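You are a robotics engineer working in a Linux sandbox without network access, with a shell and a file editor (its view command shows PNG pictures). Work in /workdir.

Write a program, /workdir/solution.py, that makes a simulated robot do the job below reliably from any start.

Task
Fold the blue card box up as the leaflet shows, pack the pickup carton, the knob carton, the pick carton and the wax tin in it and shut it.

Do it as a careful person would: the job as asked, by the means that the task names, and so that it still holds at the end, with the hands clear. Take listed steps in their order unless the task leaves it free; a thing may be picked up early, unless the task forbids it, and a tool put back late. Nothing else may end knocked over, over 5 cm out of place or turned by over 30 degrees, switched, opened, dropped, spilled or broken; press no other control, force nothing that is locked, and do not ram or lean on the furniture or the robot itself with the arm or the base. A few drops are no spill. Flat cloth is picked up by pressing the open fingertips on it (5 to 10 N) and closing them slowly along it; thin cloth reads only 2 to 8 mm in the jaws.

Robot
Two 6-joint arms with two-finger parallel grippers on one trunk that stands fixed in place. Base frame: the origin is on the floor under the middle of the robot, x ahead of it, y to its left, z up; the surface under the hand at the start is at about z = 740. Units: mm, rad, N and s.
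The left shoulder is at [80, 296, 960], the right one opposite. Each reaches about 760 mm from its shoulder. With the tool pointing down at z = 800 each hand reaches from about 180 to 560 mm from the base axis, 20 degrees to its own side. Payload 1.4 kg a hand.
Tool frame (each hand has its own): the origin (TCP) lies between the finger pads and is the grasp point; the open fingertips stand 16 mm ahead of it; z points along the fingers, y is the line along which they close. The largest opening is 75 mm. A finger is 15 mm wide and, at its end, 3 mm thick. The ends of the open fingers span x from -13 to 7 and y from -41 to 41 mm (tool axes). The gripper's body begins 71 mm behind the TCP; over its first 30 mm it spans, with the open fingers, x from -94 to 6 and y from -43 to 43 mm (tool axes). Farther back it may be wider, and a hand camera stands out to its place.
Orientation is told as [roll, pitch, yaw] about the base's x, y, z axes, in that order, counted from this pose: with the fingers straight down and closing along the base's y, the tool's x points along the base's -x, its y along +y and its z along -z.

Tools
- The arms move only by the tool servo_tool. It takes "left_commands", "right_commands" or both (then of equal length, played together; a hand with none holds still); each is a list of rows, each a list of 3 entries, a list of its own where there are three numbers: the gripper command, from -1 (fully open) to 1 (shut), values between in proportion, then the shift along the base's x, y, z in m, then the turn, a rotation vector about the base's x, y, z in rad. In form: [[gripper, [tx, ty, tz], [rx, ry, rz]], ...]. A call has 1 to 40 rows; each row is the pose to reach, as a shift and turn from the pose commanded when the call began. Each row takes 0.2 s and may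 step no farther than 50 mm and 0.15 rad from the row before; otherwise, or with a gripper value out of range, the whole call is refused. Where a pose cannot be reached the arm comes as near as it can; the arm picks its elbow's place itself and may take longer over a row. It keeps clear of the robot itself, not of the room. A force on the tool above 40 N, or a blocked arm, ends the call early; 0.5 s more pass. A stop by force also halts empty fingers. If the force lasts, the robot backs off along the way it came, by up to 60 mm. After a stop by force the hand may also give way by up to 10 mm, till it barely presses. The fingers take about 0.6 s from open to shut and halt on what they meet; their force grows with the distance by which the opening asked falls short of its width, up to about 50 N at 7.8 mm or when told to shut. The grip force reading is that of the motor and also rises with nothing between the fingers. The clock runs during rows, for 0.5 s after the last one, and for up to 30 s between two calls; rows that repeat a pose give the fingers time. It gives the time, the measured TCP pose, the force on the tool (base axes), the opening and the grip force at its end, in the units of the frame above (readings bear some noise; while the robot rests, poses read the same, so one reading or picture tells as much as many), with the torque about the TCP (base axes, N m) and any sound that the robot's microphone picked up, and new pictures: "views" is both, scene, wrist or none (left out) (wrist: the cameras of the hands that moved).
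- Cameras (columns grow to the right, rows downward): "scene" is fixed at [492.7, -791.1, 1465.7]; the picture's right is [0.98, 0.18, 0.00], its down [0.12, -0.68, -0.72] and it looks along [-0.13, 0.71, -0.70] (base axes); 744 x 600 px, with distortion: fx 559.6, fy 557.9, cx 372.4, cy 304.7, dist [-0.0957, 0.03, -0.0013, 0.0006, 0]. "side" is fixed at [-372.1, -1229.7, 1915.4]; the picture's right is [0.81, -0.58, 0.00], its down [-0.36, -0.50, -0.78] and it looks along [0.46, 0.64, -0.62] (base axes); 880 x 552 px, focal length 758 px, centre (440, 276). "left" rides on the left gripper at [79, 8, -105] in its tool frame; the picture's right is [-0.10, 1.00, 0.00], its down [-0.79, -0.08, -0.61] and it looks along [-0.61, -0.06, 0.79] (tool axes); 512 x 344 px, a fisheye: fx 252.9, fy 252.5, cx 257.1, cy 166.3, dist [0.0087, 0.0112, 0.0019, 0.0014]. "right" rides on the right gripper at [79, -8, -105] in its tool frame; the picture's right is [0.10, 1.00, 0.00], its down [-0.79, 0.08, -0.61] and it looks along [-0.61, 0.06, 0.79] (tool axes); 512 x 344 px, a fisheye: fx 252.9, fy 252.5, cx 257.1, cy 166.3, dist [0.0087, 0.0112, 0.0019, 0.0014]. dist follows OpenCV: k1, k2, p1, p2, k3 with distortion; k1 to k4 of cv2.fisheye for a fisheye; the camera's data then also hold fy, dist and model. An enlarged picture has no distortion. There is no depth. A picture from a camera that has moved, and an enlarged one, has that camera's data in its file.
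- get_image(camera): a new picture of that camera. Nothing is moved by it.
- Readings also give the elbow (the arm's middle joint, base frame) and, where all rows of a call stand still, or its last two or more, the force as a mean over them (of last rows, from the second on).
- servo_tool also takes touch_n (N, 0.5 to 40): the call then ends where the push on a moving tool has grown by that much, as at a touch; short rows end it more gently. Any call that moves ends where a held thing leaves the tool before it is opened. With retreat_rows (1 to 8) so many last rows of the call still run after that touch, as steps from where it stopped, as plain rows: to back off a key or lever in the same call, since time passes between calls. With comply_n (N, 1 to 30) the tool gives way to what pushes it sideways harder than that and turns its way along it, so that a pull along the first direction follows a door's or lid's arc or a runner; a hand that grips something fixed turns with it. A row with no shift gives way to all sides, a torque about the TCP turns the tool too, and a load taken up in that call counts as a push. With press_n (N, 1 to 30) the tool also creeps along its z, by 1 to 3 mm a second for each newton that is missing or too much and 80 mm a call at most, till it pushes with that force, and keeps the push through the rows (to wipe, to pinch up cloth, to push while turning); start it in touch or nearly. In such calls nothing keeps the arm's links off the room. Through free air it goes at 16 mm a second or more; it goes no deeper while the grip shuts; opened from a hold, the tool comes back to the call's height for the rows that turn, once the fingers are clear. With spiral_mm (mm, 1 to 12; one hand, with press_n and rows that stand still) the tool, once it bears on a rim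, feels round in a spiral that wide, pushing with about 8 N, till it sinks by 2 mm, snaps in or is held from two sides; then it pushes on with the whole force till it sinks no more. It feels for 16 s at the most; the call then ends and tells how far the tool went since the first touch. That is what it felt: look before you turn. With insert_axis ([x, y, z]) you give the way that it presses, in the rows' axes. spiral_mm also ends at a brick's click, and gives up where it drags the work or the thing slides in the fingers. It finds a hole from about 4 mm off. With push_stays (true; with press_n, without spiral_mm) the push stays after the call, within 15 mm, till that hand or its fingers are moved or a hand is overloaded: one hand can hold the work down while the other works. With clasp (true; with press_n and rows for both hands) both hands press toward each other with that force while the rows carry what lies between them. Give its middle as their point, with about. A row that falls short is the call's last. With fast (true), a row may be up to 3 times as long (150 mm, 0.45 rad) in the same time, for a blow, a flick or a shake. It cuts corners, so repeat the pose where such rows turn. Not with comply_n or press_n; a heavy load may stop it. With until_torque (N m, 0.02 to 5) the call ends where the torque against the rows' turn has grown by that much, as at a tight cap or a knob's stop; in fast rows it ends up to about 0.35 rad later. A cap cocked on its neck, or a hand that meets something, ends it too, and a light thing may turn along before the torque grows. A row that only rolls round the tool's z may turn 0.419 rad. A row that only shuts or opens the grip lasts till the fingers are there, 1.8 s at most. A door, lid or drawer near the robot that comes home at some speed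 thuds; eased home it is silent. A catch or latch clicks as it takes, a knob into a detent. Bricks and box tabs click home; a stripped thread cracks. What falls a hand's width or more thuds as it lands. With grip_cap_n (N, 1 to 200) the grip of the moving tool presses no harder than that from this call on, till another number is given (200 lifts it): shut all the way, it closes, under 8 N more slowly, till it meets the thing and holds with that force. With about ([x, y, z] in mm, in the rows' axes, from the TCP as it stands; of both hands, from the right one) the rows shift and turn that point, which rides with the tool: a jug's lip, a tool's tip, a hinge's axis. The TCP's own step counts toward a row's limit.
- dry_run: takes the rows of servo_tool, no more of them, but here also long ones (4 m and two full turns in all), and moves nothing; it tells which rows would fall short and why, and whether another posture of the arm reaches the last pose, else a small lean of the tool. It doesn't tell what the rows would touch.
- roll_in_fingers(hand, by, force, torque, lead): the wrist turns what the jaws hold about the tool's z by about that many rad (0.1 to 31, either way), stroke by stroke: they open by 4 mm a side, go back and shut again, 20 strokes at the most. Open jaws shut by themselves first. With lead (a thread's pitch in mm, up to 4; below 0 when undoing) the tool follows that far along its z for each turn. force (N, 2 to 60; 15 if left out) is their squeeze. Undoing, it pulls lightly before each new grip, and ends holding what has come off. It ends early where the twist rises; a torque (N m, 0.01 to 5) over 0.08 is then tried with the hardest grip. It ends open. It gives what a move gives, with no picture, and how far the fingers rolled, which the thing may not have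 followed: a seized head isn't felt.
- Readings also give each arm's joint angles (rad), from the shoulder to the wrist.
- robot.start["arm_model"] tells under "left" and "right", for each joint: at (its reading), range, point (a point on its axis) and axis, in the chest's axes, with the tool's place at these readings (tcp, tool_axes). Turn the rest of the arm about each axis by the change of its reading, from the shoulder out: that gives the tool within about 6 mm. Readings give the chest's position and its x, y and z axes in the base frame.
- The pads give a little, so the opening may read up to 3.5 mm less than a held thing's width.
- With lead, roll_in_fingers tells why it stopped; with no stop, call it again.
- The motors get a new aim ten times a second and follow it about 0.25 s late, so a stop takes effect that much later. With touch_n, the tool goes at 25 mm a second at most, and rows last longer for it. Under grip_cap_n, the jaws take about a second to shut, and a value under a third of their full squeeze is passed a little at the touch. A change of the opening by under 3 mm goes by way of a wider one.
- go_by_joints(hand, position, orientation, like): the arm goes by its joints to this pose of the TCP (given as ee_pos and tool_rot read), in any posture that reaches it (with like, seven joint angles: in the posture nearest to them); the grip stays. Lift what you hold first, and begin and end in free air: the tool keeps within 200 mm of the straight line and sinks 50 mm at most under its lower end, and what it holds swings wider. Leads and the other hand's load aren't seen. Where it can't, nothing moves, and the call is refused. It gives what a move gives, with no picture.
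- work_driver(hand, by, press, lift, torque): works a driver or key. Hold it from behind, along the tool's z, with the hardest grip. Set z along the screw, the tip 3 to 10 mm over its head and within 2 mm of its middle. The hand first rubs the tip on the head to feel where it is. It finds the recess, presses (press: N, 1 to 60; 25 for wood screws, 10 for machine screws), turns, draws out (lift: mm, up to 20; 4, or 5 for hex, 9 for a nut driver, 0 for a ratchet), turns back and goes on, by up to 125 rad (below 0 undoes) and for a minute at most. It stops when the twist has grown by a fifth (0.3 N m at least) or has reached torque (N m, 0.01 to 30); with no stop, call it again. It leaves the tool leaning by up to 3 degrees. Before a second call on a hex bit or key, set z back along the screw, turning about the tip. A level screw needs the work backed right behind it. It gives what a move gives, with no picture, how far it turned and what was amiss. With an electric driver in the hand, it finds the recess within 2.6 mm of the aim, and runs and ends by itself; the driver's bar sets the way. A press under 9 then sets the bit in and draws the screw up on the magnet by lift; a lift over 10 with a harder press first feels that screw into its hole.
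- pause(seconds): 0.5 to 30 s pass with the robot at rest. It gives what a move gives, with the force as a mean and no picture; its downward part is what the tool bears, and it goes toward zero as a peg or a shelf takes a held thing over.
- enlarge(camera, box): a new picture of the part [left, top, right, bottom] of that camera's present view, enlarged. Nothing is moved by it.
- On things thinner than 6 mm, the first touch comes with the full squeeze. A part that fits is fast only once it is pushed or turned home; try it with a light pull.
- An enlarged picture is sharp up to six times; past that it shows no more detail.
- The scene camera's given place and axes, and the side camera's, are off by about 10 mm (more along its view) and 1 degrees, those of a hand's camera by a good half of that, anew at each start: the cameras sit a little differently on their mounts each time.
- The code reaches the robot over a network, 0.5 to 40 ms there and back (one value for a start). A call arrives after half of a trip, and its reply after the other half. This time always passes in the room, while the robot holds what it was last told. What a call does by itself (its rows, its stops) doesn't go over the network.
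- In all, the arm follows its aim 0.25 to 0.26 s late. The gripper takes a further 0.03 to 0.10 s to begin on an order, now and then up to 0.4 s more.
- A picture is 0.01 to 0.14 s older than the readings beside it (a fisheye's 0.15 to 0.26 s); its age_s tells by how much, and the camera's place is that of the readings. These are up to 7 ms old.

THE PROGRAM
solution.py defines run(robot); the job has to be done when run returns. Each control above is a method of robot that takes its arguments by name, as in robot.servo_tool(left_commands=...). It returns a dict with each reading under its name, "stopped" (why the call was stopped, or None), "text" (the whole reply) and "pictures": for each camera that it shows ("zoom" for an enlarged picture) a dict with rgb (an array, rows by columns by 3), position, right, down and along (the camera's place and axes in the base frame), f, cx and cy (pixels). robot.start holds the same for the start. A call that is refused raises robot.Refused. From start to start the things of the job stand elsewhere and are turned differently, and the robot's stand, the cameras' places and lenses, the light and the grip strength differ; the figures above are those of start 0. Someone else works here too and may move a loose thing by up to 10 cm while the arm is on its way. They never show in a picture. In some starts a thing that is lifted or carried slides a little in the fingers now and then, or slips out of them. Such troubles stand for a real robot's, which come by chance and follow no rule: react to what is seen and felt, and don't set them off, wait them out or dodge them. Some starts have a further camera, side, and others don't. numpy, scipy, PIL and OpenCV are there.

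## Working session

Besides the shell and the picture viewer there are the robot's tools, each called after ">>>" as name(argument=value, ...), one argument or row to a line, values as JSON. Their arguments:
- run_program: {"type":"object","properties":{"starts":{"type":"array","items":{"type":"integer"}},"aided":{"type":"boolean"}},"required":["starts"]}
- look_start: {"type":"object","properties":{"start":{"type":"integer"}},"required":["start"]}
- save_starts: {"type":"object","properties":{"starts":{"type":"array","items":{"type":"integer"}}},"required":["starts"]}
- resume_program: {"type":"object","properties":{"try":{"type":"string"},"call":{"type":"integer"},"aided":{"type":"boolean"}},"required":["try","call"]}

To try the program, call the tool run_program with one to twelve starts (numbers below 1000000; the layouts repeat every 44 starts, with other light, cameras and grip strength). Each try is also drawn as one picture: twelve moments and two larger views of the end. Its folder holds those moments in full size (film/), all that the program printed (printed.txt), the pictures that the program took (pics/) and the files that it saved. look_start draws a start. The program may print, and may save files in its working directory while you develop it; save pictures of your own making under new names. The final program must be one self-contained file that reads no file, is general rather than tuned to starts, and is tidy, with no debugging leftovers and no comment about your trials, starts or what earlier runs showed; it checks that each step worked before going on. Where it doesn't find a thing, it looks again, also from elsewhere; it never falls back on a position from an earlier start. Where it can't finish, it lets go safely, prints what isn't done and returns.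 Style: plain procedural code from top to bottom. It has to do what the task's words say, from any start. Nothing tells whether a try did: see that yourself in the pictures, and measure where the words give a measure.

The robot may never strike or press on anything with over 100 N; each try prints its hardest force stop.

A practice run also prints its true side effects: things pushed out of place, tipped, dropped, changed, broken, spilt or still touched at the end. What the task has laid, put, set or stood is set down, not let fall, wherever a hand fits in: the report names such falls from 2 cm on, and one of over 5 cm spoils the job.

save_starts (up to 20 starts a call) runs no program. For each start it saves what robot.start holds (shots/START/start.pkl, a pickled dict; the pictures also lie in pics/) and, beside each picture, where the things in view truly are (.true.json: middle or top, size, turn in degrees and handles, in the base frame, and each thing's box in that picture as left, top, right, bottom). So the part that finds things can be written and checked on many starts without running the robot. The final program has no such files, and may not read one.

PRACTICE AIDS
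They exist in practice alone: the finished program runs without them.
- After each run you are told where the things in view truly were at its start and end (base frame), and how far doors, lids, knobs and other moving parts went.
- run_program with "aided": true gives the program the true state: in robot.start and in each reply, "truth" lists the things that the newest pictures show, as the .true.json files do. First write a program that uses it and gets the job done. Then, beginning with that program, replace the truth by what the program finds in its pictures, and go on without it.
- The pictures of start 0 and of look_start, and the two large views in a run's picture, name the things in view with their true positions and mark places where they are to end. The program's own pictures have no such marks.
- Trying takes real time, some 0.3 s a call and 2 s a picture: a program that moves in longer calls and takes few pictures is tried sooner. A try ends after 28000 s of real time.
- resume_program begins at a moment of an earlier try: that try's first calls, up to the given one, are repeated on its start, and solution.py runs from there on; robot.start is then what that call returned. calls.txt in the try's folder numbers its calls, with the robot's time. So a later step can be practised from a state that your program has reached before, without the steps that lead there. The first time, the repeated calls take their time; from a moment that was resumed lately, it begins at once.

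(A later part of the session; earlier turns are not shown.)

```bash
cd /workdir/dev; ls; wc -l src/*; cat src/1_arm.py src/2_box.py
```

```text
build.py
camutil.py
chk.py
coll.py
e1.py
e10.py
e11.py
e12.py
e13.py
e14.py
e15.py
e16.py
e17.py
e18.py
e19.py
e2.py
e20.py
e21.py
e22.py
e23.py
e24.py
e25.py
e26.py
e27.py
e28.py
e29.py
e3.py
e30.py
e4.py
e5.py
e6.py
e7.py
e8.py
e9.py
ed.py
evitem.py
flatfit.py
kin.py
lg.sh
lib0.py
lib1.py
lib2.py
mk.py
mock.py
mock2.py
mockall.sh
mont.py
off.py
plan.py
showitem.py
spheres.pkl
src
stations.py
synth.py
x
   159 src/1_arm.py
   109 src/2_box.py
   200 src/3_ways.py
   239 src/4_plan.py
   271 src/5_motion.py
   409 src/6_sight.py
   166 src/7_table.py
   129 src/8_look.py
   708 src/9_steps.py
  2390 total
"""Folds the blue card box up, packs the four spares in it and shuts it.

The box is tracked as a jointed model that is fitted to the hand cameras' pictures; the same
fit calibrates the arms. Each fold is planned for both hands (one holds, one folds), played
with the expected forces fed forward, and measured before the next one begins.
Lengths are in mm, forces in N, and angles in degrees except for the arms' joints.
"""
import re
from collections import namedtuple
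from itertools import product

import cv2
import numpy as np
from scipy import ndimage
from scipy.spatial.transform import Rotation

rad, deg, norm = np.radians, np.degrees, np.linalg.norm


class Setback(Exception):
    """A move went wrong; the step may be tried again."""


class Failure(Exception):
    """A step cannot be finished."""


# ---------------------------------------------------------------- the arms

SIDE = {'left': 1, 'right': -1}
OTHER = {'left': 'right', 'right': 'left'}
TABLE = 740.0
UP = np.array([0.0, 0.0, 1.0])
DOWNWARD = np.diag([-1.0, 1.0, -1.0])
TIP = np.array([-3.0, 0.0, 16.0])  # the shut fingertips, in the tool's axes
JOINT_REF = rad([0, 0, 90, 90, 90, 0])
JOINT_MIN = np.array([-2.583, -1.535, 0.035, -1.535, 0.035, -2.059])
JOINT_MAX = np.array([3.019, 2.059, 3.054, 1.535, 3.106, 2.059])
JOINT_STIFFNESS = np.array([80, 80, 80, 10, 10, 10]) * 1000.0  # N mm a rad
JOINT_FRICTION = rad([0.3, 0.65, 0.5, 0.45, 0.35, 0.35])  # by how much a joint trails its aim
# An added margin round the robot itself, and how far the tool may turn off its aim before the arm
# counts as blocked. Stops make both stricter until the next step.
DARING = dict(margin=0.0, give=18.0)
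caution = dict(DARING)

# A pose of the TCP, the opening, and the force and torque that the hand is to exert there.
Way = namedtuple('Way', 'p R gap load', defaults=(0.0, np.zeros(6)))


def spin(axis, angle):
    """Rotation matrices about the x, y or z axis (0, 1, 2); the angle is in rad."""
    c, s = np.cos(angle), np.sin(angle)
    i, j = (axis + 1) % 3, (axis + 2) % 3
    R = np.zeros(np.shape(angle) + (3, 3))
    R[..., axis, axis] = 1
    R[..., i, i] = R[..., j, j] = c
    R[..., j, i], R[..., i, j] = s, -s
    return R


def from_rotvec(vector):
    return Rotation.from_rotvec(vector).as_matrix()


def to_rotvec(R):
    return Rotation.from_matrix(R).as_rotvec()


def sin(angle):
    return np.sin(rad(angle))


def cos(angle):
    return np.cos(rad(angle))


def wrapped(angle, period=360):
    return (angle + period / 2) % period - period / 2


def links(hand, q):
    """Origin and axes of the upper arm, the forearm, both wrist links and the tool."""
    s, d = SIDE[hand], np.asarray(q) - JOINT_REF
    R1 = spin(2, -s * d[..., 0])
    R2 = R1 @ spin(1, d[..., 1])
    R3 = R2 @ spin(1, d[..., 2])
    R4 = R3 @ spin(1, d[..., 3])
    R5 = R4 @ spin(0, s * d[..., 4])
    R6 = R5 @ spin(2, s * d[..., 5])
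    shoulder = R1 @ [20, 0, 0] + [60, 300 * s, 960]
    elbow = shoulder + R2 @ [0, 0, 264]
    wrist = elbow + R3 @ [245, 0, 60]
    knuckle = wrist + R4 @ [0, 0, -74]
    return [(shoulder, R2), (elbow, R3), (wrist, R4), (knuckle, R5),
            (knuckle + R6 @ [-44, 0, -166.3], R6 @ DOWNWARD)]


def forward(hand, q):
    return links(hand, q)[-1]


def inverse(hand, p, R):
    """Joint angles for tool poses, and how far (rad) they are within the arm's range."""
    s, flange = SIDE[hand], R @ DOWNWARD
    knuckle = p + flange @ [44, 0, 166.3] - [60, 300 * s, 960]
    azimuth = np.arctan2(knuckle[..., 1], knuckle[..., 0])
    M = spin(2, -azimuth) @ flange
    pitch = np.arctan2(M[..., 0, 2], M[..., 2, 2])
    tilt = np.arcsin(np.clip(-M[..., 1, 2], -1, 1))
    roll = np.arctan2(M[..., 1, 0], M[..., 1, 1])
    x = np.hypot(knuckle[..., 0], knuckle[..., 1]) - 20 + 74 * np.sin(pitch)
    z = knuckle[..., 2] + 74 * np.cos(pitch)
    upper, fore = 264, np.hypot(245, 60)
    stretch = (x * x + z * z - upper ** 2 - fore ** 2) / (2 * upper * fore)
    bend = np.arccos(np.clip(stretch, -1, 0.94))
    lift = np.arctan2(x, z) - np.arctan2(fore * np.sin(bend), upper + fore * np.cos(bend))
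    elbow = bend - np.arctan2(245, 60)
    q = JOINT_REF + np.stack([-s * azimuth, lift, elbow, pitch - lift - elbow, s * tilt, s * roll], -1)
    return q, np.minimum(np.minimum(q - JOINT_MIN, JOINT_MAX - q).min(-1), 0.88 - stretch)


def joints_at(hand, pose):
    return inverse(hand, pose[0], pose[1])[0]


def joint_axes(hand, q):
    """Direction of each joint's axis and a point on it."""
    s = SIDE[hand]
    (shoulder, R2), (elbow, _), (wrist, R4), (knuckle, R5), _ = links(hand, q)
    axes = np.broadcast_arrays(-s * UP, R2[..., 1], R2[..., 1], R2[..., 1], s * R4[..., 0], s * R5[..., 2])
    points = np.broadcast_arrays([60, 300 * s, 960], shoulder, elbow, wrist, knuckle, knuckle)
    return np.stack(axes, -2), np.stack(points, -2)


def joint_give(hand, q, load):
    """How far the soft joints give when the tool exerts this load, or as much of it as they bear."""
    axes, points = joint_axes(hand, q)
    torques = np.cross(forward(hand, q)[0][..., None, :] - points, load[..., None, :3]) + load[..., None, 3:]
    give = (axes * torques).sum(-1) / JOINT_STIFFNESS
    turn = deg(norm((axes * give[..., None]).sum(-2), axis=-1, keepdims=True))
    return give * caution['give'] / np.maximum(turn, caution['give'])


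def fingertip(tip, R, gap=0.0, force=(0, 0, 0), finger=0, bearing=None):
    """The way point with a finger's tip (-1, 1; 0 is between them) at `tip`.

    The force acts at that same finger unless `bearing` names another.
    """
    def lever(f):
        return R @ (TIP + [0, f * gap / 2, 0])
    torque = np.cross(lever(finger if bearing is None else bearing), force)
    return Way(tip - lever(finger), R, gap, np.r_[force, torque])


def shifted(way, by):
    """The same way point elsewhere and without its load."""
    return Way(way.p + by, way.R, way.gap)


# ---------------------------------------------------------------- the box
# Blank coordinates (u, v, w) start at the floor's middle: v runs toward the front wall, w up.
# '+' marks the side that is farther from the robot. A box state is a dict of the floor's
# x, y and turn, and of each panel's fold angle.

HALF_CARD = 1.5
Panel = namedtuple('Panel', 'parent hinge outward width outline')


def mirrored(half):
    return half + [(-u, v) for u, v in half[::-1]]


def make_panels():
    panels = {
        'floor': (None, (0, 0), (0, 1), 0, mirrored([(101.5, -81.4), (101.5, 81.4)])),
        'front': ('floor', (0, 81.4), (0, 1), 53.1, mirrored([(101.5, 81.4), (101.5, 134.5)])),
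        'top': ('front', (0, 134.5), (0, 1), 6.6, mirrored([(98.5, 134.5), (98.5, 141.1)])),
        'inner': ('top', (0, 141.1), (0, 1), 50.9, mirrored([(98.5, 141.1), (96.5, 192)])),
        'back': ('floor', (0, -81.4), (0, -1), 53.1, mirrored([(101.5, -134.5), (101.5, -81.4)])),
        'lid': ('back', (0, -134.5), (0, -1), 153, mirrored([(97.1, -287.5), (97.1, -134.5)])),
        'flap': ('lid', (0, -287.5), (0, -1), 44.5, mirrored([(81, -332), (92, -287.5)]))}
    for s, mark in ((1, '+'), (-1, '-')):
        for name, parent, (u, v), (du, dv), width, outline in (
                ('side', 'floor', (101.5, 0), (1, 0), 53.5,
                 [(101.5, -78.2), (155, -78.2), (155, 78.2), (101.5, 78.2)]),
                ('front ear', 'side' + mark, (128, 78.2), (0, 1), 59.3,
                 [(103.5, 78.2), (153.5, 78.2), (153.5, 118), (143, 137.5), (103.5, 137.5)]),
                ('back ear', 'side' + mark, (128, -78.2), (0, -1), 59.3,
                 [(104.5, -137.5), (143, -137.5), (153.5, -118), (153.5, -78.2), (104.5, -78.2)]),
                ('wing', 'lid', (97.1, -222), (1, 0), 45.9,
                 [(97.1, -280), (143, -262), (143, -187), (131, -166), (117, -151), (105, -142),
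                  (97.1, -139.5)])):
            panels[name + mark] = (parent, (s * u, v), (s * du, dv), width, [(s * a, b) for a, b in outline][::s])
    return {name: Panel(*entry[:4], np.array(entry[4], float)) for name, entry in panels.items()}


PANELS = make_panels()
FOLDS = list(PANELS)[1:]
RIDGE = -287.5  # v of the crease between the lid and its flap


def hinge_axes(name):
    """In blank coordinates: along the hinge, outward over the panel, and up."""
    du, dv = PANELS[name].outward
    return np.array([[dv, du, 0], [-du, dv, 0], [0, 0, 1.0]])


def frame(box, name='floor'):
    """Rotation and shift that take a panel's blank coordinates to the base frame."""
    if name == 'floor':
        return spin(2, rad(box['turn'])), np.array([box['x'], box['y'], TABLE + HALF_CARD])
    R, t = frame(box, PANELS[name].parent)
    if not box[name]:
        return R, t
    axes, pivot = hinge_axes(name), np.r_[PANELS[name].hinge, 0]
    fold = axes @ spin(0, rad(box[name])) @ axes.T
    return R @ fold, t + R @ (pivot - fold @ pivot)


def point(box, name, u, v, w=0.0):
    R, t = frame(box, name)
    return R @ [u, v, w] + t


def over_floor(box, u, v, height):
    return point(box, 'floor', u, v, height - HALF_CARD)


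def hinge(box, name):
    """Middle of a panel's hinge and the axes that the panel has when it is unfolded."""
    R, t = frame(box, PANELS[name].parent)
    return R @ np.r_[PANELS[name].hinge, 0] + t, R @ hinge_axes(name)


def outline(box, name):
    R, t = frame(box, name)
    return PANELS[name].outline @ R[:, :2].T + t


def lineage(name):
    """The folds that move this panel."""
    return [] if name == 'floor' else [name] + lineage(PANELS[name].parent)


def carried_by(names):
    return [other for other in FOLDS if set(names) & set(lineage(other))]


def bounds(name):
    """Outward normals and offsets of the planes that bound a panel, its two faces last."""
    corners = PANELS[name].outline
    edges = np.roll(corners, -1, 0) - corners
    normals = np.c_[edges[:, 1], -edges[:, 0], np.zeros(len(edges))] / norm(edges, axis=1)[:, None]
    return np.vstack([normals, UP, -UP]), np.r_[(normals[:, :2] * corners).sum(1), HALF_CARD, HALF_CARD]


BOUNDS = {name: bounds(name) for name in PANELS}


def states_between(a, b, count):
    return [{k: a[k] + (b[k] - a[k]) * s for k in a} for s in np.linspace(0, 1, count + 1)[1:]]


def leaning(box, yaw=0, lean_u=0, lean_v=0):
    """A downward tool, turned by yaw from the box's axes, its top leaning toward +u and +v."""
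    return frame(box)[0] @ from_rotvec(rad([-lean_v, lean_u, 0])) @ spin(2, rad(yaw)) @ DOWNWARD
```

```bash
cd /workdir/dev; cat src/3_ways.py src/4_plan.py
```

```text
# ---------------------------------------------------------------- the moves, as way points
# A fold's way has four parts: coming near, the swing, the overbend, and leaving.

# The outline of the shut, wedge-shaped fingers in the tool's axes.
WEDGE = np.array([(x, y * (3.5 + 0.18 * d), TIP[2] - d)
                  for d in range(0, 46, 3) for x in (7, -3, -13 - 0.84 * d) for y in (-1, 1)])
SIDEWAYS_LIMIT = 8.0  # the side load that the soft wrist bears well


def bearable(lean, force):
    """The part of a downward force that a leaning tool can bear."""
    return min(force, SIDEWAYS_LIMIT / max(0.1, sin(lean)))


def across_hinge(box, name, grasp, out, up, lean, gap, finger, force=(0, 0), bearing=None):
    """A way point with the fingers closing across a hinge, in that hinge's axes.

    finger 1 is the outer one, -1 the inner one; a positive lean tips the hand inward;
    the force is given as (outward, up).
    """
    origin, axes = hinge(box, name)
    flip = grasp['flip']
    R = axes @ spin(0, rad(lean)) @ spin(1, rad(grasp['pitch'])) @ spin(2, np.pi * (flip < 0)) @ DOWNWARD
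    return fingertip(origin + axes @ [grasp['along'], out, up], R, gap, axes @ np.r_[0, force],
                     finger * flip, None if bearing is None else bearing * flip)


def against(box, name, u, v, R, force=0.0, clear=0.0, within=None, drag=0.0, face=-1):
    """Shut fingers against a panel's outer (-1) or inner (1) face, their tip over (u, v)."""
    Q, t = frame(box, name)
    wedge = (WEDGE - TIP) @ R.T @ Q + [u, v, 0]
    depth = (-face * wedge[within(wedge) if within else slice(None), 2]).max()
    return fingertip(Q @ [u, v, face * (HALF_CARD + clear + depth)] + t, R, 0, Q @ [0, drag, -face * force])


def lift_way(box, name, grasp):
    """The poses that bound a lift: astride the flat panel, and rolled inward."""
    width = PANELS[name].width
    return [across_hinge(box, name, grasp, width + 10, 45, 0, 75, 1),
            across_hinge(box, name, grasp, width + 10, -1, -3, 72, 1, (0, -15), 0),
            across_hinge(box, name, grasp, 3, 3, 18, width, -1, (-3, -19)),
            across_hinge(box, name, grasp, 3, 3, LIFT_ROLL, width, -1, (-3, -13)),
            across_hinge(box, name, grasp, 0, 55, LIFT_ROLL, width + 16, -1)]


LIFT_ROLL = 37


def crease_moment(name, angle):
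    """What it takes (N mm) to bend a crease this far for the first time."""
    return {'side': 4.5, 'wing': 3.4, 'flap': 2.6}[name.rstrip('+-')] * (0.38 * angle + 5.6)


def on_face(box, name, grasp, angle, effort=1.0, added=0.0, lagging=0.0):
    """The outer finger on a panel that is bent past upright, pushing about square to it."""
    r = PANELS[name].width - np.interp(angle, (90, 120), (15, 12))
    force, facing = effort * crease_moment(name, angle) / r + added, angle - lagging + np.interp(angle, (100, 135), (0, 10))
    up = r * sin(angle) - HALF_CARD * cos(angle) + 8 * abs(sin(grasp['pitch']))  # the fingertip's lower corner leads
    return across_hinge(box, name, grasp, r * cos(angle) + HALF_CARD * sin(angle), up, 0, 30, 1,
                        (-force * sin(facing), force * cos(facing)))


def push_way(box, name, grasp, over):
    """The outer finger takes a raised panel's edge and bends it over to `over` degrees."""
    width, start = PANELS[name].width, np.clip(box[name], 3, 88)
    overlap = np.clip(width * sin(start) - 2, 4, 13)

    def at(angle, effort=1.0, clear=0.0, up=0.0):
        c, s, early = cos(angle), sin(angle), np.interp(angle, (30, 75), (1, 0))
        force = effort * crease_moment(name, min(angle, (angle - start + 4.4) / 0.38)) / width
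        high = width * s - HALF_CARD * c - np.interp(angle, (75, 90), (overlap, overlap + 2)) + 8 * abs(sin(grasp['pitch']))
        return across_hinge(box, name, grasp, width * c + HALF_CARD * s + clear, high + up, np.interp(angle, (60, 90), (-8, 0)),
                            np.interp(angle, (25, 80), (width + 14, 30)), 1,
                            (-5 * effort * early - 1.3 * force * (1 - early), 0.5 * force * early))

    rest = 0.62 * (over - 9) - 12
    return ([at(start, 0, 9, 50), at(start, 0, 9, 4)],
            [at(start, 0, 8), at(start, 0), at(start, 0.5)] + [at(a) for a in np.linspace(start, 88, 11)],
            [on_face(box, name, grasp, a, 1, 5 * (a > 130 and 'side' in name)) for a in np.linspace(88, over, 4)[1:]],
            [on_face(box, name, grasp, a, 0) for a in np.linspace(over, 90, 5)[1:]] + [at(rest, 0), at(rest, 0, 4, 50)])


def ear_way(box, name, grasp, over):
    """The shut fingers swing an ear round its upright hinge to `over` degrees."""
    s, end = (1 if name.endswith('+') else -1), PANELS[name].outward[1]

    def at(angle, effort=1.0, clear=0.0, height=28.0):
        R = leaning(box, grasp['yaw'] + s * end * (max(angle, 55) - 90), grasp['pitch'], end * grasp['lean'])
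        return against({**box, name: angle}, name, s * (101.5 + height), end * 121.2, R,
                       effort * (0.0163 * angle + 0.3), clear, lambda wedge: s * wedge[:, 0] < 156)

    before, after = at(box[name], 0, 12), at(over - 55, 0, 6, 20)
    return ([shifted(before, 60 * UP), before],
            [at(a, height=np.interp(a, (70, 135), (32, 16))) for a in np.linspace(box[name], over, 13)],
            [],
            [at(a, 0, height=18) for a in np.linspace(over, over - 55, 5)[1:]] + [after, shifted(after, 65 * UP)])


def seat_way(box, mark, grasp):
    """The shut fingers press on a folded front ear's top edge, which sets its side wall upright."""
    side, u = 'side' + mark, 153.5 if mark == '+' else -153.5
    return [fingertip(point({**box, side: angle}, 'front ear' + mark, u, 106) + above * UP,
                      leaning(box, grasp['yaw'], grasp['pitch']), 0, -down * UP)
            for angle, above, down in ((box[side], 45, 0), (box[side], 9, 0), (box[side], -2, 2), (91, -2, 8), (88, 4, 0), (88, 45, 0))]


# Rolling the front over: the angles of the front wall, its top and the inner wall's added
# bend; the hand's lean and opening; the forces across and along the inner wall; and how far
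# from its hinge the finger bears.
ROLL = np.array([(0, 0, 0, 28, 0, 0, 0, 48), (20, 7, 12, 28, 0, 2, 0, 40), (45, 8, 14, 28, 0, 3, 0, 36),
                 (70, 8, 14, 28, 0, 3.5, 0, 28), (89, 10, 16, 28, 60, 6, 1, 17), (90, 30, 18, 25, 60, 10, 3.5, 18),
                 (90, 60, 18, 18, 56, 10, 3.5, 22), (90, 80, 20, 8, 46, 10, 3, 26)], float)


def roll_states(box):
    rows = [[np.interp(x, range(len(ROLL)), column) for column in ROLL.T] for x in np.arange(0, 7.1, 0.5)]
    bend = min(box['inner'], 20)
    return [({**box, 'front': row[0], 'top': row[1], 'inner': bend + row[2]}, row[3:]) for row in rows]


def roll_way(box, grasp):
    """The fingers raise the front wall by the inner wall and turn that down over the ears."""
    way = []
    for state, (lean, gap, across, along, r) in roll_states(box):
        R = leaning(box, 0, grasp['pitch'], lean)
        if state['front'] < 89:
            tip = against(state, 'inner', 0, 141.1 + r, R, within=lambda wedge: wedge[:, 1] < 192.5).p + R @ TIP
        else:
            tip = point(state, 'inner', 0, 141.1 + r, -HALF_CARD)
        way.append(fingertip(tip, R, gap, frame(state, 'inner')[0] @ [0, along, across], -1))
    return way


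def astride_front(box, grasp, height, gap, force=0.0):
    """The fingers on both sides of the doubled front wall."""
    return fingertip(point(box, 'floor', 0, 82.9, height), leaning(box, 0, grasp['pitch']), gap, -force * UP, 1, -1)


def pinch_wall(box, name, grasp, height, gap):
    thick = name == 'front'
    return across_hinge(box, name, grasp, -3.3 * thick, height, 0, gap, 0)


def pinch_flap(box, gap, r=22.0, force=0.0):
    """The fingers on both sides of the flap, coming from its edge."""
    Q, t = frame(box, 'flap')
    R = np.c_[np.cross(Q[:, 2], Q[:, 1]), Q[:, 2], Q[:, 1]]
    return fingertip(Q @ [-40, RIDGE - r, 0] + t, R, gap, force * frame(box, 'lid')[0][:, 2])


def behind_lid(box, force=0.0, clear=0.0):
    """The shut fingers behind the lid, just under its ridge."""
    slope = box['back'] + box['lid']
    lean = np.interp(slope, (10, 60, 125, 156), (28, 22, 22, 34))
    R, ahead = leaning(box, 0, 0, -lean), frame(box)[0][:, 1]
    if slope + lean < 100:
        tip = point(box, 'lid', -35, RIDGE) + 20 * R[:, 2] - (9 + clear) * R[:, 1]
    else:
        tip = point(box, 'lid', -35, RIDGE + 20, -HALF_CARD - clear - 3.5 * abs(sin(slope + lean)))
    return fingertip(tip, R, 0, force * (frame(box, 'lid')[0][:, 2] + np.interp(slope, (20, 70), (1.2, 0)) * ahead))


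def astride_ridge(box, on_lid=0.0, on_flap=0.0, lean=None, gap=None, above=0.0, clear=0.0):
    """One fingertip on the lid and, unless lean and gap are given, the other on the flap."""
    inner = point(box, 'lid', 45, RIDGE + 25, -HALF_CARD - above)
    span = (point(box, 'flap', 45, RIDGE - 31, -HALF_CARD - clear) - inner) @ frame(box)[0]
    gap = norm(span) if gap is None else gap
    R = leaning(box, 0, 0, deg(np.arctan2(-span[2], span[1])) if lean is None else lean)
    way = fingertip(inner, R, gap, on_lid * frame(box, 'lid')[0][:, 2], -1)
    return way._replace(load=way.load + fingertip(inner, R, gap, on_flap * frame(box, 'flap')[0][:, 2], 1).load)


def standing(place, height, grasp, gap, force=(0, 0, 0)):
    """The fingertips level, their lowest corner this high over a place (x, y, turn)."""
    R = spin(2, rad(place[2] + grasp['yaw'])) @ spin(1, rad(grasp['pitch'])) @ DOWNWARD
    return fingertip(np.r_[place[:2], TABLE + height + 10 * abs(sin(grasp['pitch']))], R, gap, force)


def astride_item(place, height, grasp, gap):
    """The fingers on both sides of a spare, their pads at its middle."""
    ahead = 8 * sin(-grasp['pitch']) - 2
    turn = place[2] + grasp['yaw']
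    return standing(place + ahead * np.array([cos(turn), sin(turn), 0]), height, grasp, gap)


def drag_way(start, end, top, grasp, gap):
    """The fingertips press on a thing whose top is this high, and slide it over the table."""
    down = -bearable(abs(grasp['pitch']) + 20, 10) * UP
    pull = down + np.r_[0.36 * norm(down) * (end - start)[:2] / norm((end - start)[:2]), 0]
    return [standing(place, top + height, grasp, gap, force) for place, height, force in (
        (start, 55, 0 * UP), (start, 7, 0 * UP), (start, -7, 0 * UP), (start, -5, down), (start, -5, pull),
        (end, -5, pull), (end, -5, down), (end, 0, 0 * UP), (end, 55, 0 * UP))]


def behind_box(box, height, down=0.0, ahead=0.0):
    """The shut fingers on the table behind the back wall, as a stop for the box."""
    return fingertip(over_floor(box, 10, -88.5 - 0.16 * max(height, 0), height), leaning(box, 0, 0, -9), 0,
                     frame(box)[0] @ [0, ahead, -down])


# ---------------------------------------------------------------- clearances

# Balls that cover an arm: link, centre in its axes, radius, and the finger that it rides on.
ARM_BALLS = [(0, 0, 0, z, 42, 0) for z in (160, 212, 264)]
ARM_BALLS += [(1, 60, 0, 60, 34, 0), (1, 131, 0, 55, 36, 0), (1, 190, 0, 60, 28, 0), (2, 4, 13, -2, 41, 0),
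             (2, 1, -17, -1, 38, 0), (2, 71, 0, -79, 36, 0), (2, 67, 0, -48, 33, 0), (3, -10, 0, 2, 35, 0),
             (3, 0, 0, -26, 31, 0), (4, -44, 0, -110, 30, 0), (4, 86, 0, -124, 15, 0), (4, 41, 0, -116, 7, 0)]
ARM_BALLS += [(4, x, y, -80, 11, 0) for x in (-5, -45, -85) for y in (-35, 35)]
FINGER_BALLS = [(4, x, f * r, TIP[2] - d, r, f) for f in (-1, 1)
                for d, r, back in ((12, 3, 23), (28, 4.5, 37), (46, 6.5, 52), (62, 9, 72), (77, 12, 93))
                for x in np.linspace(7 - r, r - back, 3)]
BALLS = np.array(ARM_BALLS + FINGER_BALLS, float)
RADII = BALLS[:, 4]
BODY = len(ARM_BALLS)
PLATE = np.array([[-200, -500, 800], [160, 500, 860]])  # what the arms stand on
AMPLE = 22.0  # more clearance than this is no better

room = {'near': 0.0, 'far': 900.0}  # the x of the table's near edge and of the leaflet's foot


def balls_at(hand, q, gap):
    parts = links(hand, q)
    centres = []
    for link in range(5):
        origin, R = parts[link]
        own = BALLS[BALLS[:, 0] == link]
        local = own[:, 1:4] + np.multiply.outer(np.multiply.outer(gap, own[:, 5]), [0, 0.5, 0])
        centres.append(origin[..., None, :] + local @ np.swapaxes(R, -1, -2))
    return np.concatenate(centres, -2)


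def off_room(balls):
    """Clearance from the table and the leaning leaflet."""
    x, height = balls[..., :BODY, 0], balls[..., :BODY, 2] - TABLE
    leaflet = 0.82 * (room['far'] + 0.7 * height - x)
    return (np.minimum(leaflet, height) - RADII[:BODY]).min(-1)


def off_stand(hand, q):
    """Clearance from the robot's own stand, which it keeps as if the fingers were open."""
    balls = balls_at(hand, q, np.full(q.shape[:-1], 75))
    plate = norm(np.maximum(np.maximum(PLATE[0] - balls, balls - PLATE[1]), 0), axis=-1) - 6
    foot = np.hypot(np.hypot(balls[..., 0] - 60, np.abs(balls[..., 1]) - 300), np.maximum(balls[..., 2] - 970, 0)) - 68
    return (np.minimum(plate, foot) - RADII).min(-1) - caution['margin']


def off_panels(balls, states, names=FOLDS):
    """Clearance from those of the named panels that are raised in these states."""
    least = np.full(balls.shape[:-2], 99.0)
    for state, name in product(states, names):
        if outline(state, name)[:, 2].max() > TABLE + 8:
            R, t = frame(state, name)
            beyond = (balls - t) @ (R @ BOUNDS[name][0].T) - BOUNDS[name][1]
            gaps = np.hypot(np.maximum(beyond[..., :-2].max(-1), 0), beyond[..., -1] + HALF_CARD) - RADII
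            least = np.minimum(least, gaps.min(-1) - HALF_CARD)
    return least


def off_arm(balls, others):
    """Clearance from the other arm in all of the given poses."""
    others = others.reshape(-1, len(BALLS), 3)
    flat = others.reshape(-1, 3)
    squares = (balls * balls).sum(-1)[..., None] + (flat * flat).sum(-1) - 2 * balls @ flat.T
    return ((np.sqrt(np.maximum(squares, 0)) - np.tile(RADII, len(others))).min(-1) - RADII).min(-1) - 4 - caution['margin']


def off_limits(slack):
    """The joints' distance from their stops, as a clearance."""
    return 4 * deg(slack) - 8


def aims_for(hand, q, load):
    """The joint angles to ask for, so that the arm stands at q and exerts this load."""
    return q - arms[hand]['offset'] + joint_give(hand, q, load)


def off_robot(hand, q, aims):
    """Clearance from the stand and the joints' stops, of the arm and of its aims."""
    return np.min([off_limits(np.minimum(aims - JOINT_MIN, JOINT_MAX - aims).min(-1)) + 8,
                   off_stand(hand, q), off_stand(hand, aims)], 0)


def sweep(hand, way):
    """The arm's balls along a way, and its least clearance from the room and the robot itself."""
    q, slack = inverse(hand, np.array([w.p for w in way]), np.array([w.R for w in way]))
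    balls = balls_at(hand, q, np.array([w.gap for w in way]))
    least = min(off_limits(slack).min(), off_room(balls).min())
    if least > -20:
        least = min(least, off_robot(hand, q, aims_for(hand, q, np.array([w.load for w in way]))).min())
    return balls, least


def claimed(hand, way):
    """The balls of the arm along a way, and of its aims where it pushes: the other arm must keep off both."""
    q = np.array([joints_at(hand, w) for w in way])
    loads, gaps = np.array([w.load for w in way]), np.array([w.gap for w in way])
    pushing = norm(loads[:, :3], axis=1) > 3
    return balls_at(hand, np.vstack([q, aims_for(hand, q, loads)[pushing]]), np.r_[gaps, gaps[pushing]])


# ---------------------------------------------------------------- choosing hands and grasps

HOLD_POSES = [(lean, from_rotvec(rad(lean) * np.array([cos(toward), sin(toward), 0])) @ spin(2, rad(yaw)) @ DOWNWARD)
              for lean, toward in [(0, 0)] + list(product((15, 28, 40), range(0, 360, 30)))
              for yaw in range(-180, 180, 30)]
# Places to hold the box down: u, v and a cost.
ON_FLOOR = [(u, v, abs(u) / 30) for u in (-60, -30, 0, 30, 60) for v in (-50, -20, 15, 50)]
ON_FRONT = [(u, v, v / 12) for u in (-60, -20, 20, 60) for v in (110, 165)]
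ON_LID = [(u, v, abs(u) / 30) for u in (-60, -30, 0, 30, 60) for v in (-155, -185, -220)]

Plan = namedtuple('Plan', 'score hand grasp balls hold')
NO_PLAN = Plan(-99, None, None, None, None)


def options(**choices):
    """All grasps that these choices give, the earlier choices being the preferred ones."""
    return [(1.5 * sum(rank for rank, _ in picks), {key: value for key, (_, value) in zip(choices, picks)})
            for picks in product(*map(enumerate, choices.values()))]


def plan_hold(hand, states, spots, others):
    """The best way for this hand to press the box down, clear of the folding and the other arm."""
    spots = [s for s in spots if over_floor(states[0], s[0], s[1], 0)[0] > room['near'] + 25]
    if not spots:
        return -99, None
    tips = np.array([over_floor(states[0], u, v, 2 * HALF_CARD) for u, v, _ in spots])
    spot, pose = np.divmod(np.arange(len(spots) * len(HOLD_POSES)), len(HOLD_POSES))
    R = np.array([R for _, R in HOLD_POSES])[pose]
    cost = (np.array([lean for lean, _ in HOLD_POSES])[pose] / 12) ** 2 + np.array(spots)[spot, 2]
    q, slack = inverse(hand, tips[spot] - R @ TIP, R)
    usable = np.flatnonzero(off_limits(slack) > 0)
    best = (-99, None)
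    for chunk in np.array_split(usable[np.argsort(cost[usable])], 1 + len(usable) // 150):
        if not len(chunk) or best[0] > AMPLE - cost[chunk[0]]:
            break
        balls = balls_at(hand, q[chunk], np.zeros(len(chunk)))
        aims = aims_for(hand, q[chunk], np.r_[-15 * UP, 0, 0, 0])
        least = np.min([off_limits(slack[chunk]), off_room(balls), off_robot(hand, q[chunk], aims), 1.5 * off_panels(balls, states)], 0)
        for pose in (q[chunk], aims):
            fair = least > max(best[0], -15)
            if fair.any():
                least[fair] = np.minimum(least[fair], off_arm(balls_at(hand, pose[fair], np.zeros(fair.sum())), others) + 4 * (pose is aims))
        score = np.minimum(least, AMPLE) - cost[chunk] * np.clip(least / AMPLE, 0, 0.9)
        k = chunk[score.argmax()]
        if score.max() > best[0]:
            best = (score.max(), (spots[spot[k]][:2], R[k]))
    return best


def plan(box, make_way, grasps, touched=(), states=None, spots=None, clutter=None):
    """The best grasp for a move and, if spots are given, how the other hand holds the box."""
    still = [name for name in FOLDS if name not in carried_by(touched)]
    rated = []
    for cost, grasp in grasps:
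        balls, least = sweep(grasp['hand'], make_way(grasp))
        if least > -20:
            least = min(least, 1.5 * off_panels(balls, [box], still).min() + 6)
            if clutter is not None:
                least = min(least, (np.maximum(on_map(clutter, balls), balls[..., 2] - TABLE - 36) - RADII).min() + 10)
        score = min(least, AMPLE) - cost * np.clip(least / AMPLE, 0, 0.9)
        rated.append((score, grasp))
    best = NO_PLAN
    for score, grasp in sorted(rated, key=lambda option: -option[0])[:10]:
        if best is not NO_PLAN and (score <= best.score or best.score > 12):
            break
        balls, hold = claimed(grasp['hand'], make_way(grasp)), None
        if spots is not None:
            held, hold = plan_hold(OTHER[grasp['hand']], states, spots, balls)
            score = min(score, held)
        if best is NO_PLAN or score > best.score:
            best = Plan(score, grasp['hand'], grasp, balls, hold)
    return best


def plan_lift(box, name):
    def on_table(grasp):
        return lift_way(box, name, grasp)[1].p[0] > room['near'] + 12 + 36 * (name in ('side-', 'wing-'))
    reach = {'wing': 12, 'inner': 18}.get(name.rstrip('+-'), 35)  # the inner wall has tabs farther out
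    grasps = options(hand=('right', 'left'), flip=(1, -1), along=(0, -reach, reach), pitch=(3, -3))
    grasps = [option for option in grasps if on_table(option[1])]
    return plan(box, lambda grasp: lift_way(box, name, grasp), grasps, [name]) if grasps else NO_PLAN


def fold_way(box, name, grasp, over):
    return (ear_way if 'ear' in name else push_way)(box, name, grasp, over)


def plan_fold(box, name, over):
    if 'ear' in name:
        grasps = options(hand=('left', 'right'), yaw=(0, 180), lean=(20, 35), pitch=(0, -15, 15, -30, 30))
    else:
        reach = 15 if name.startswith('wing') else 45
        grasps = options(hand=('right', 'left'), flip=(1, -1), along=(0, -reach, reach), pitch=(0, -12, 12, -22, 22))
    if 'lid' in lineage(name):
        spots = ON_LID
    else:
        spots = ON_FLOOR + (ON_FRONT if name.startswith('side') and box['inner'] < 5 else [])

    def key_poses(grasp):
        before, swing, overbend, after = fold_way(box, name, grasp, over)
        return before + swing[3::3] + overbend + after[-1:]
    states = [{**box, name: angle} for angle in np.linspace(box[name], over, 5)]
    return plan(box, key_poses, grasps, [name], states, spots)


def plan_roll(box):
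    def key_poses(grasp):
        return roll_way(box, grasp)[::2] + [astride_front(box, grasp, 19, 31, 12), astride_front(box, grasp, 70, 38)]
    states = [state for state, _ in roll_states(box)[::2]]
    return plan(box, key_poses, options(hand=('left',), pitch=(0, -6, 6)), ['front', 'side+', 'side-'], states,
                [spot for spot in ON_FLOOR if abs(spot[0]) < 40 and spot[1] < 0])


def plan_seat(box, mark):
    grasps = options(hand=('left', 'right'), yaw=(90, -90, 55, -55, 125, -125), pitch=(0, -12, 12, -24))
    return plan(box, lambda grasp: seat_way(box, mark, grasp)[::3], grasps, ['side' + mark])


def standing_walls(box):
    return [name for name in ('front', 'side-', 'side+') if 70 < box[name] < 105]


def drag_point(box):
    return np.r_[point(box, 'floor', 0, -60)[:2], 0]


def plan_move(box, goal):
    """How to move the box: by a wall, or, while none stands, by pressing on it."""
    walls = standing_walls(box)
    if not walls:
        grasps = options(hand=('right', 'left'), yaw=(0, 30, -30, 60, -60), pitch=(0, -12, -24))
        return plan(box, lambda grasp: drag_way(drag_point(box), drag_point(goal), 3, grasp, 60), grasps)
    grasps = options(hand=('right', 'left'), wall=walls, flip=(1, -1), along=(0, -40, 40), pitch=(0, -15, 15, -28, 28))

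    def key_poses(grasp):
        return [pinch_wall(state, grasp['wall'], grasp, height, 36) for state in (box, goal) for height in (25, 80)]
    return plan(box, key_poses, grasps, FOLDS)
```

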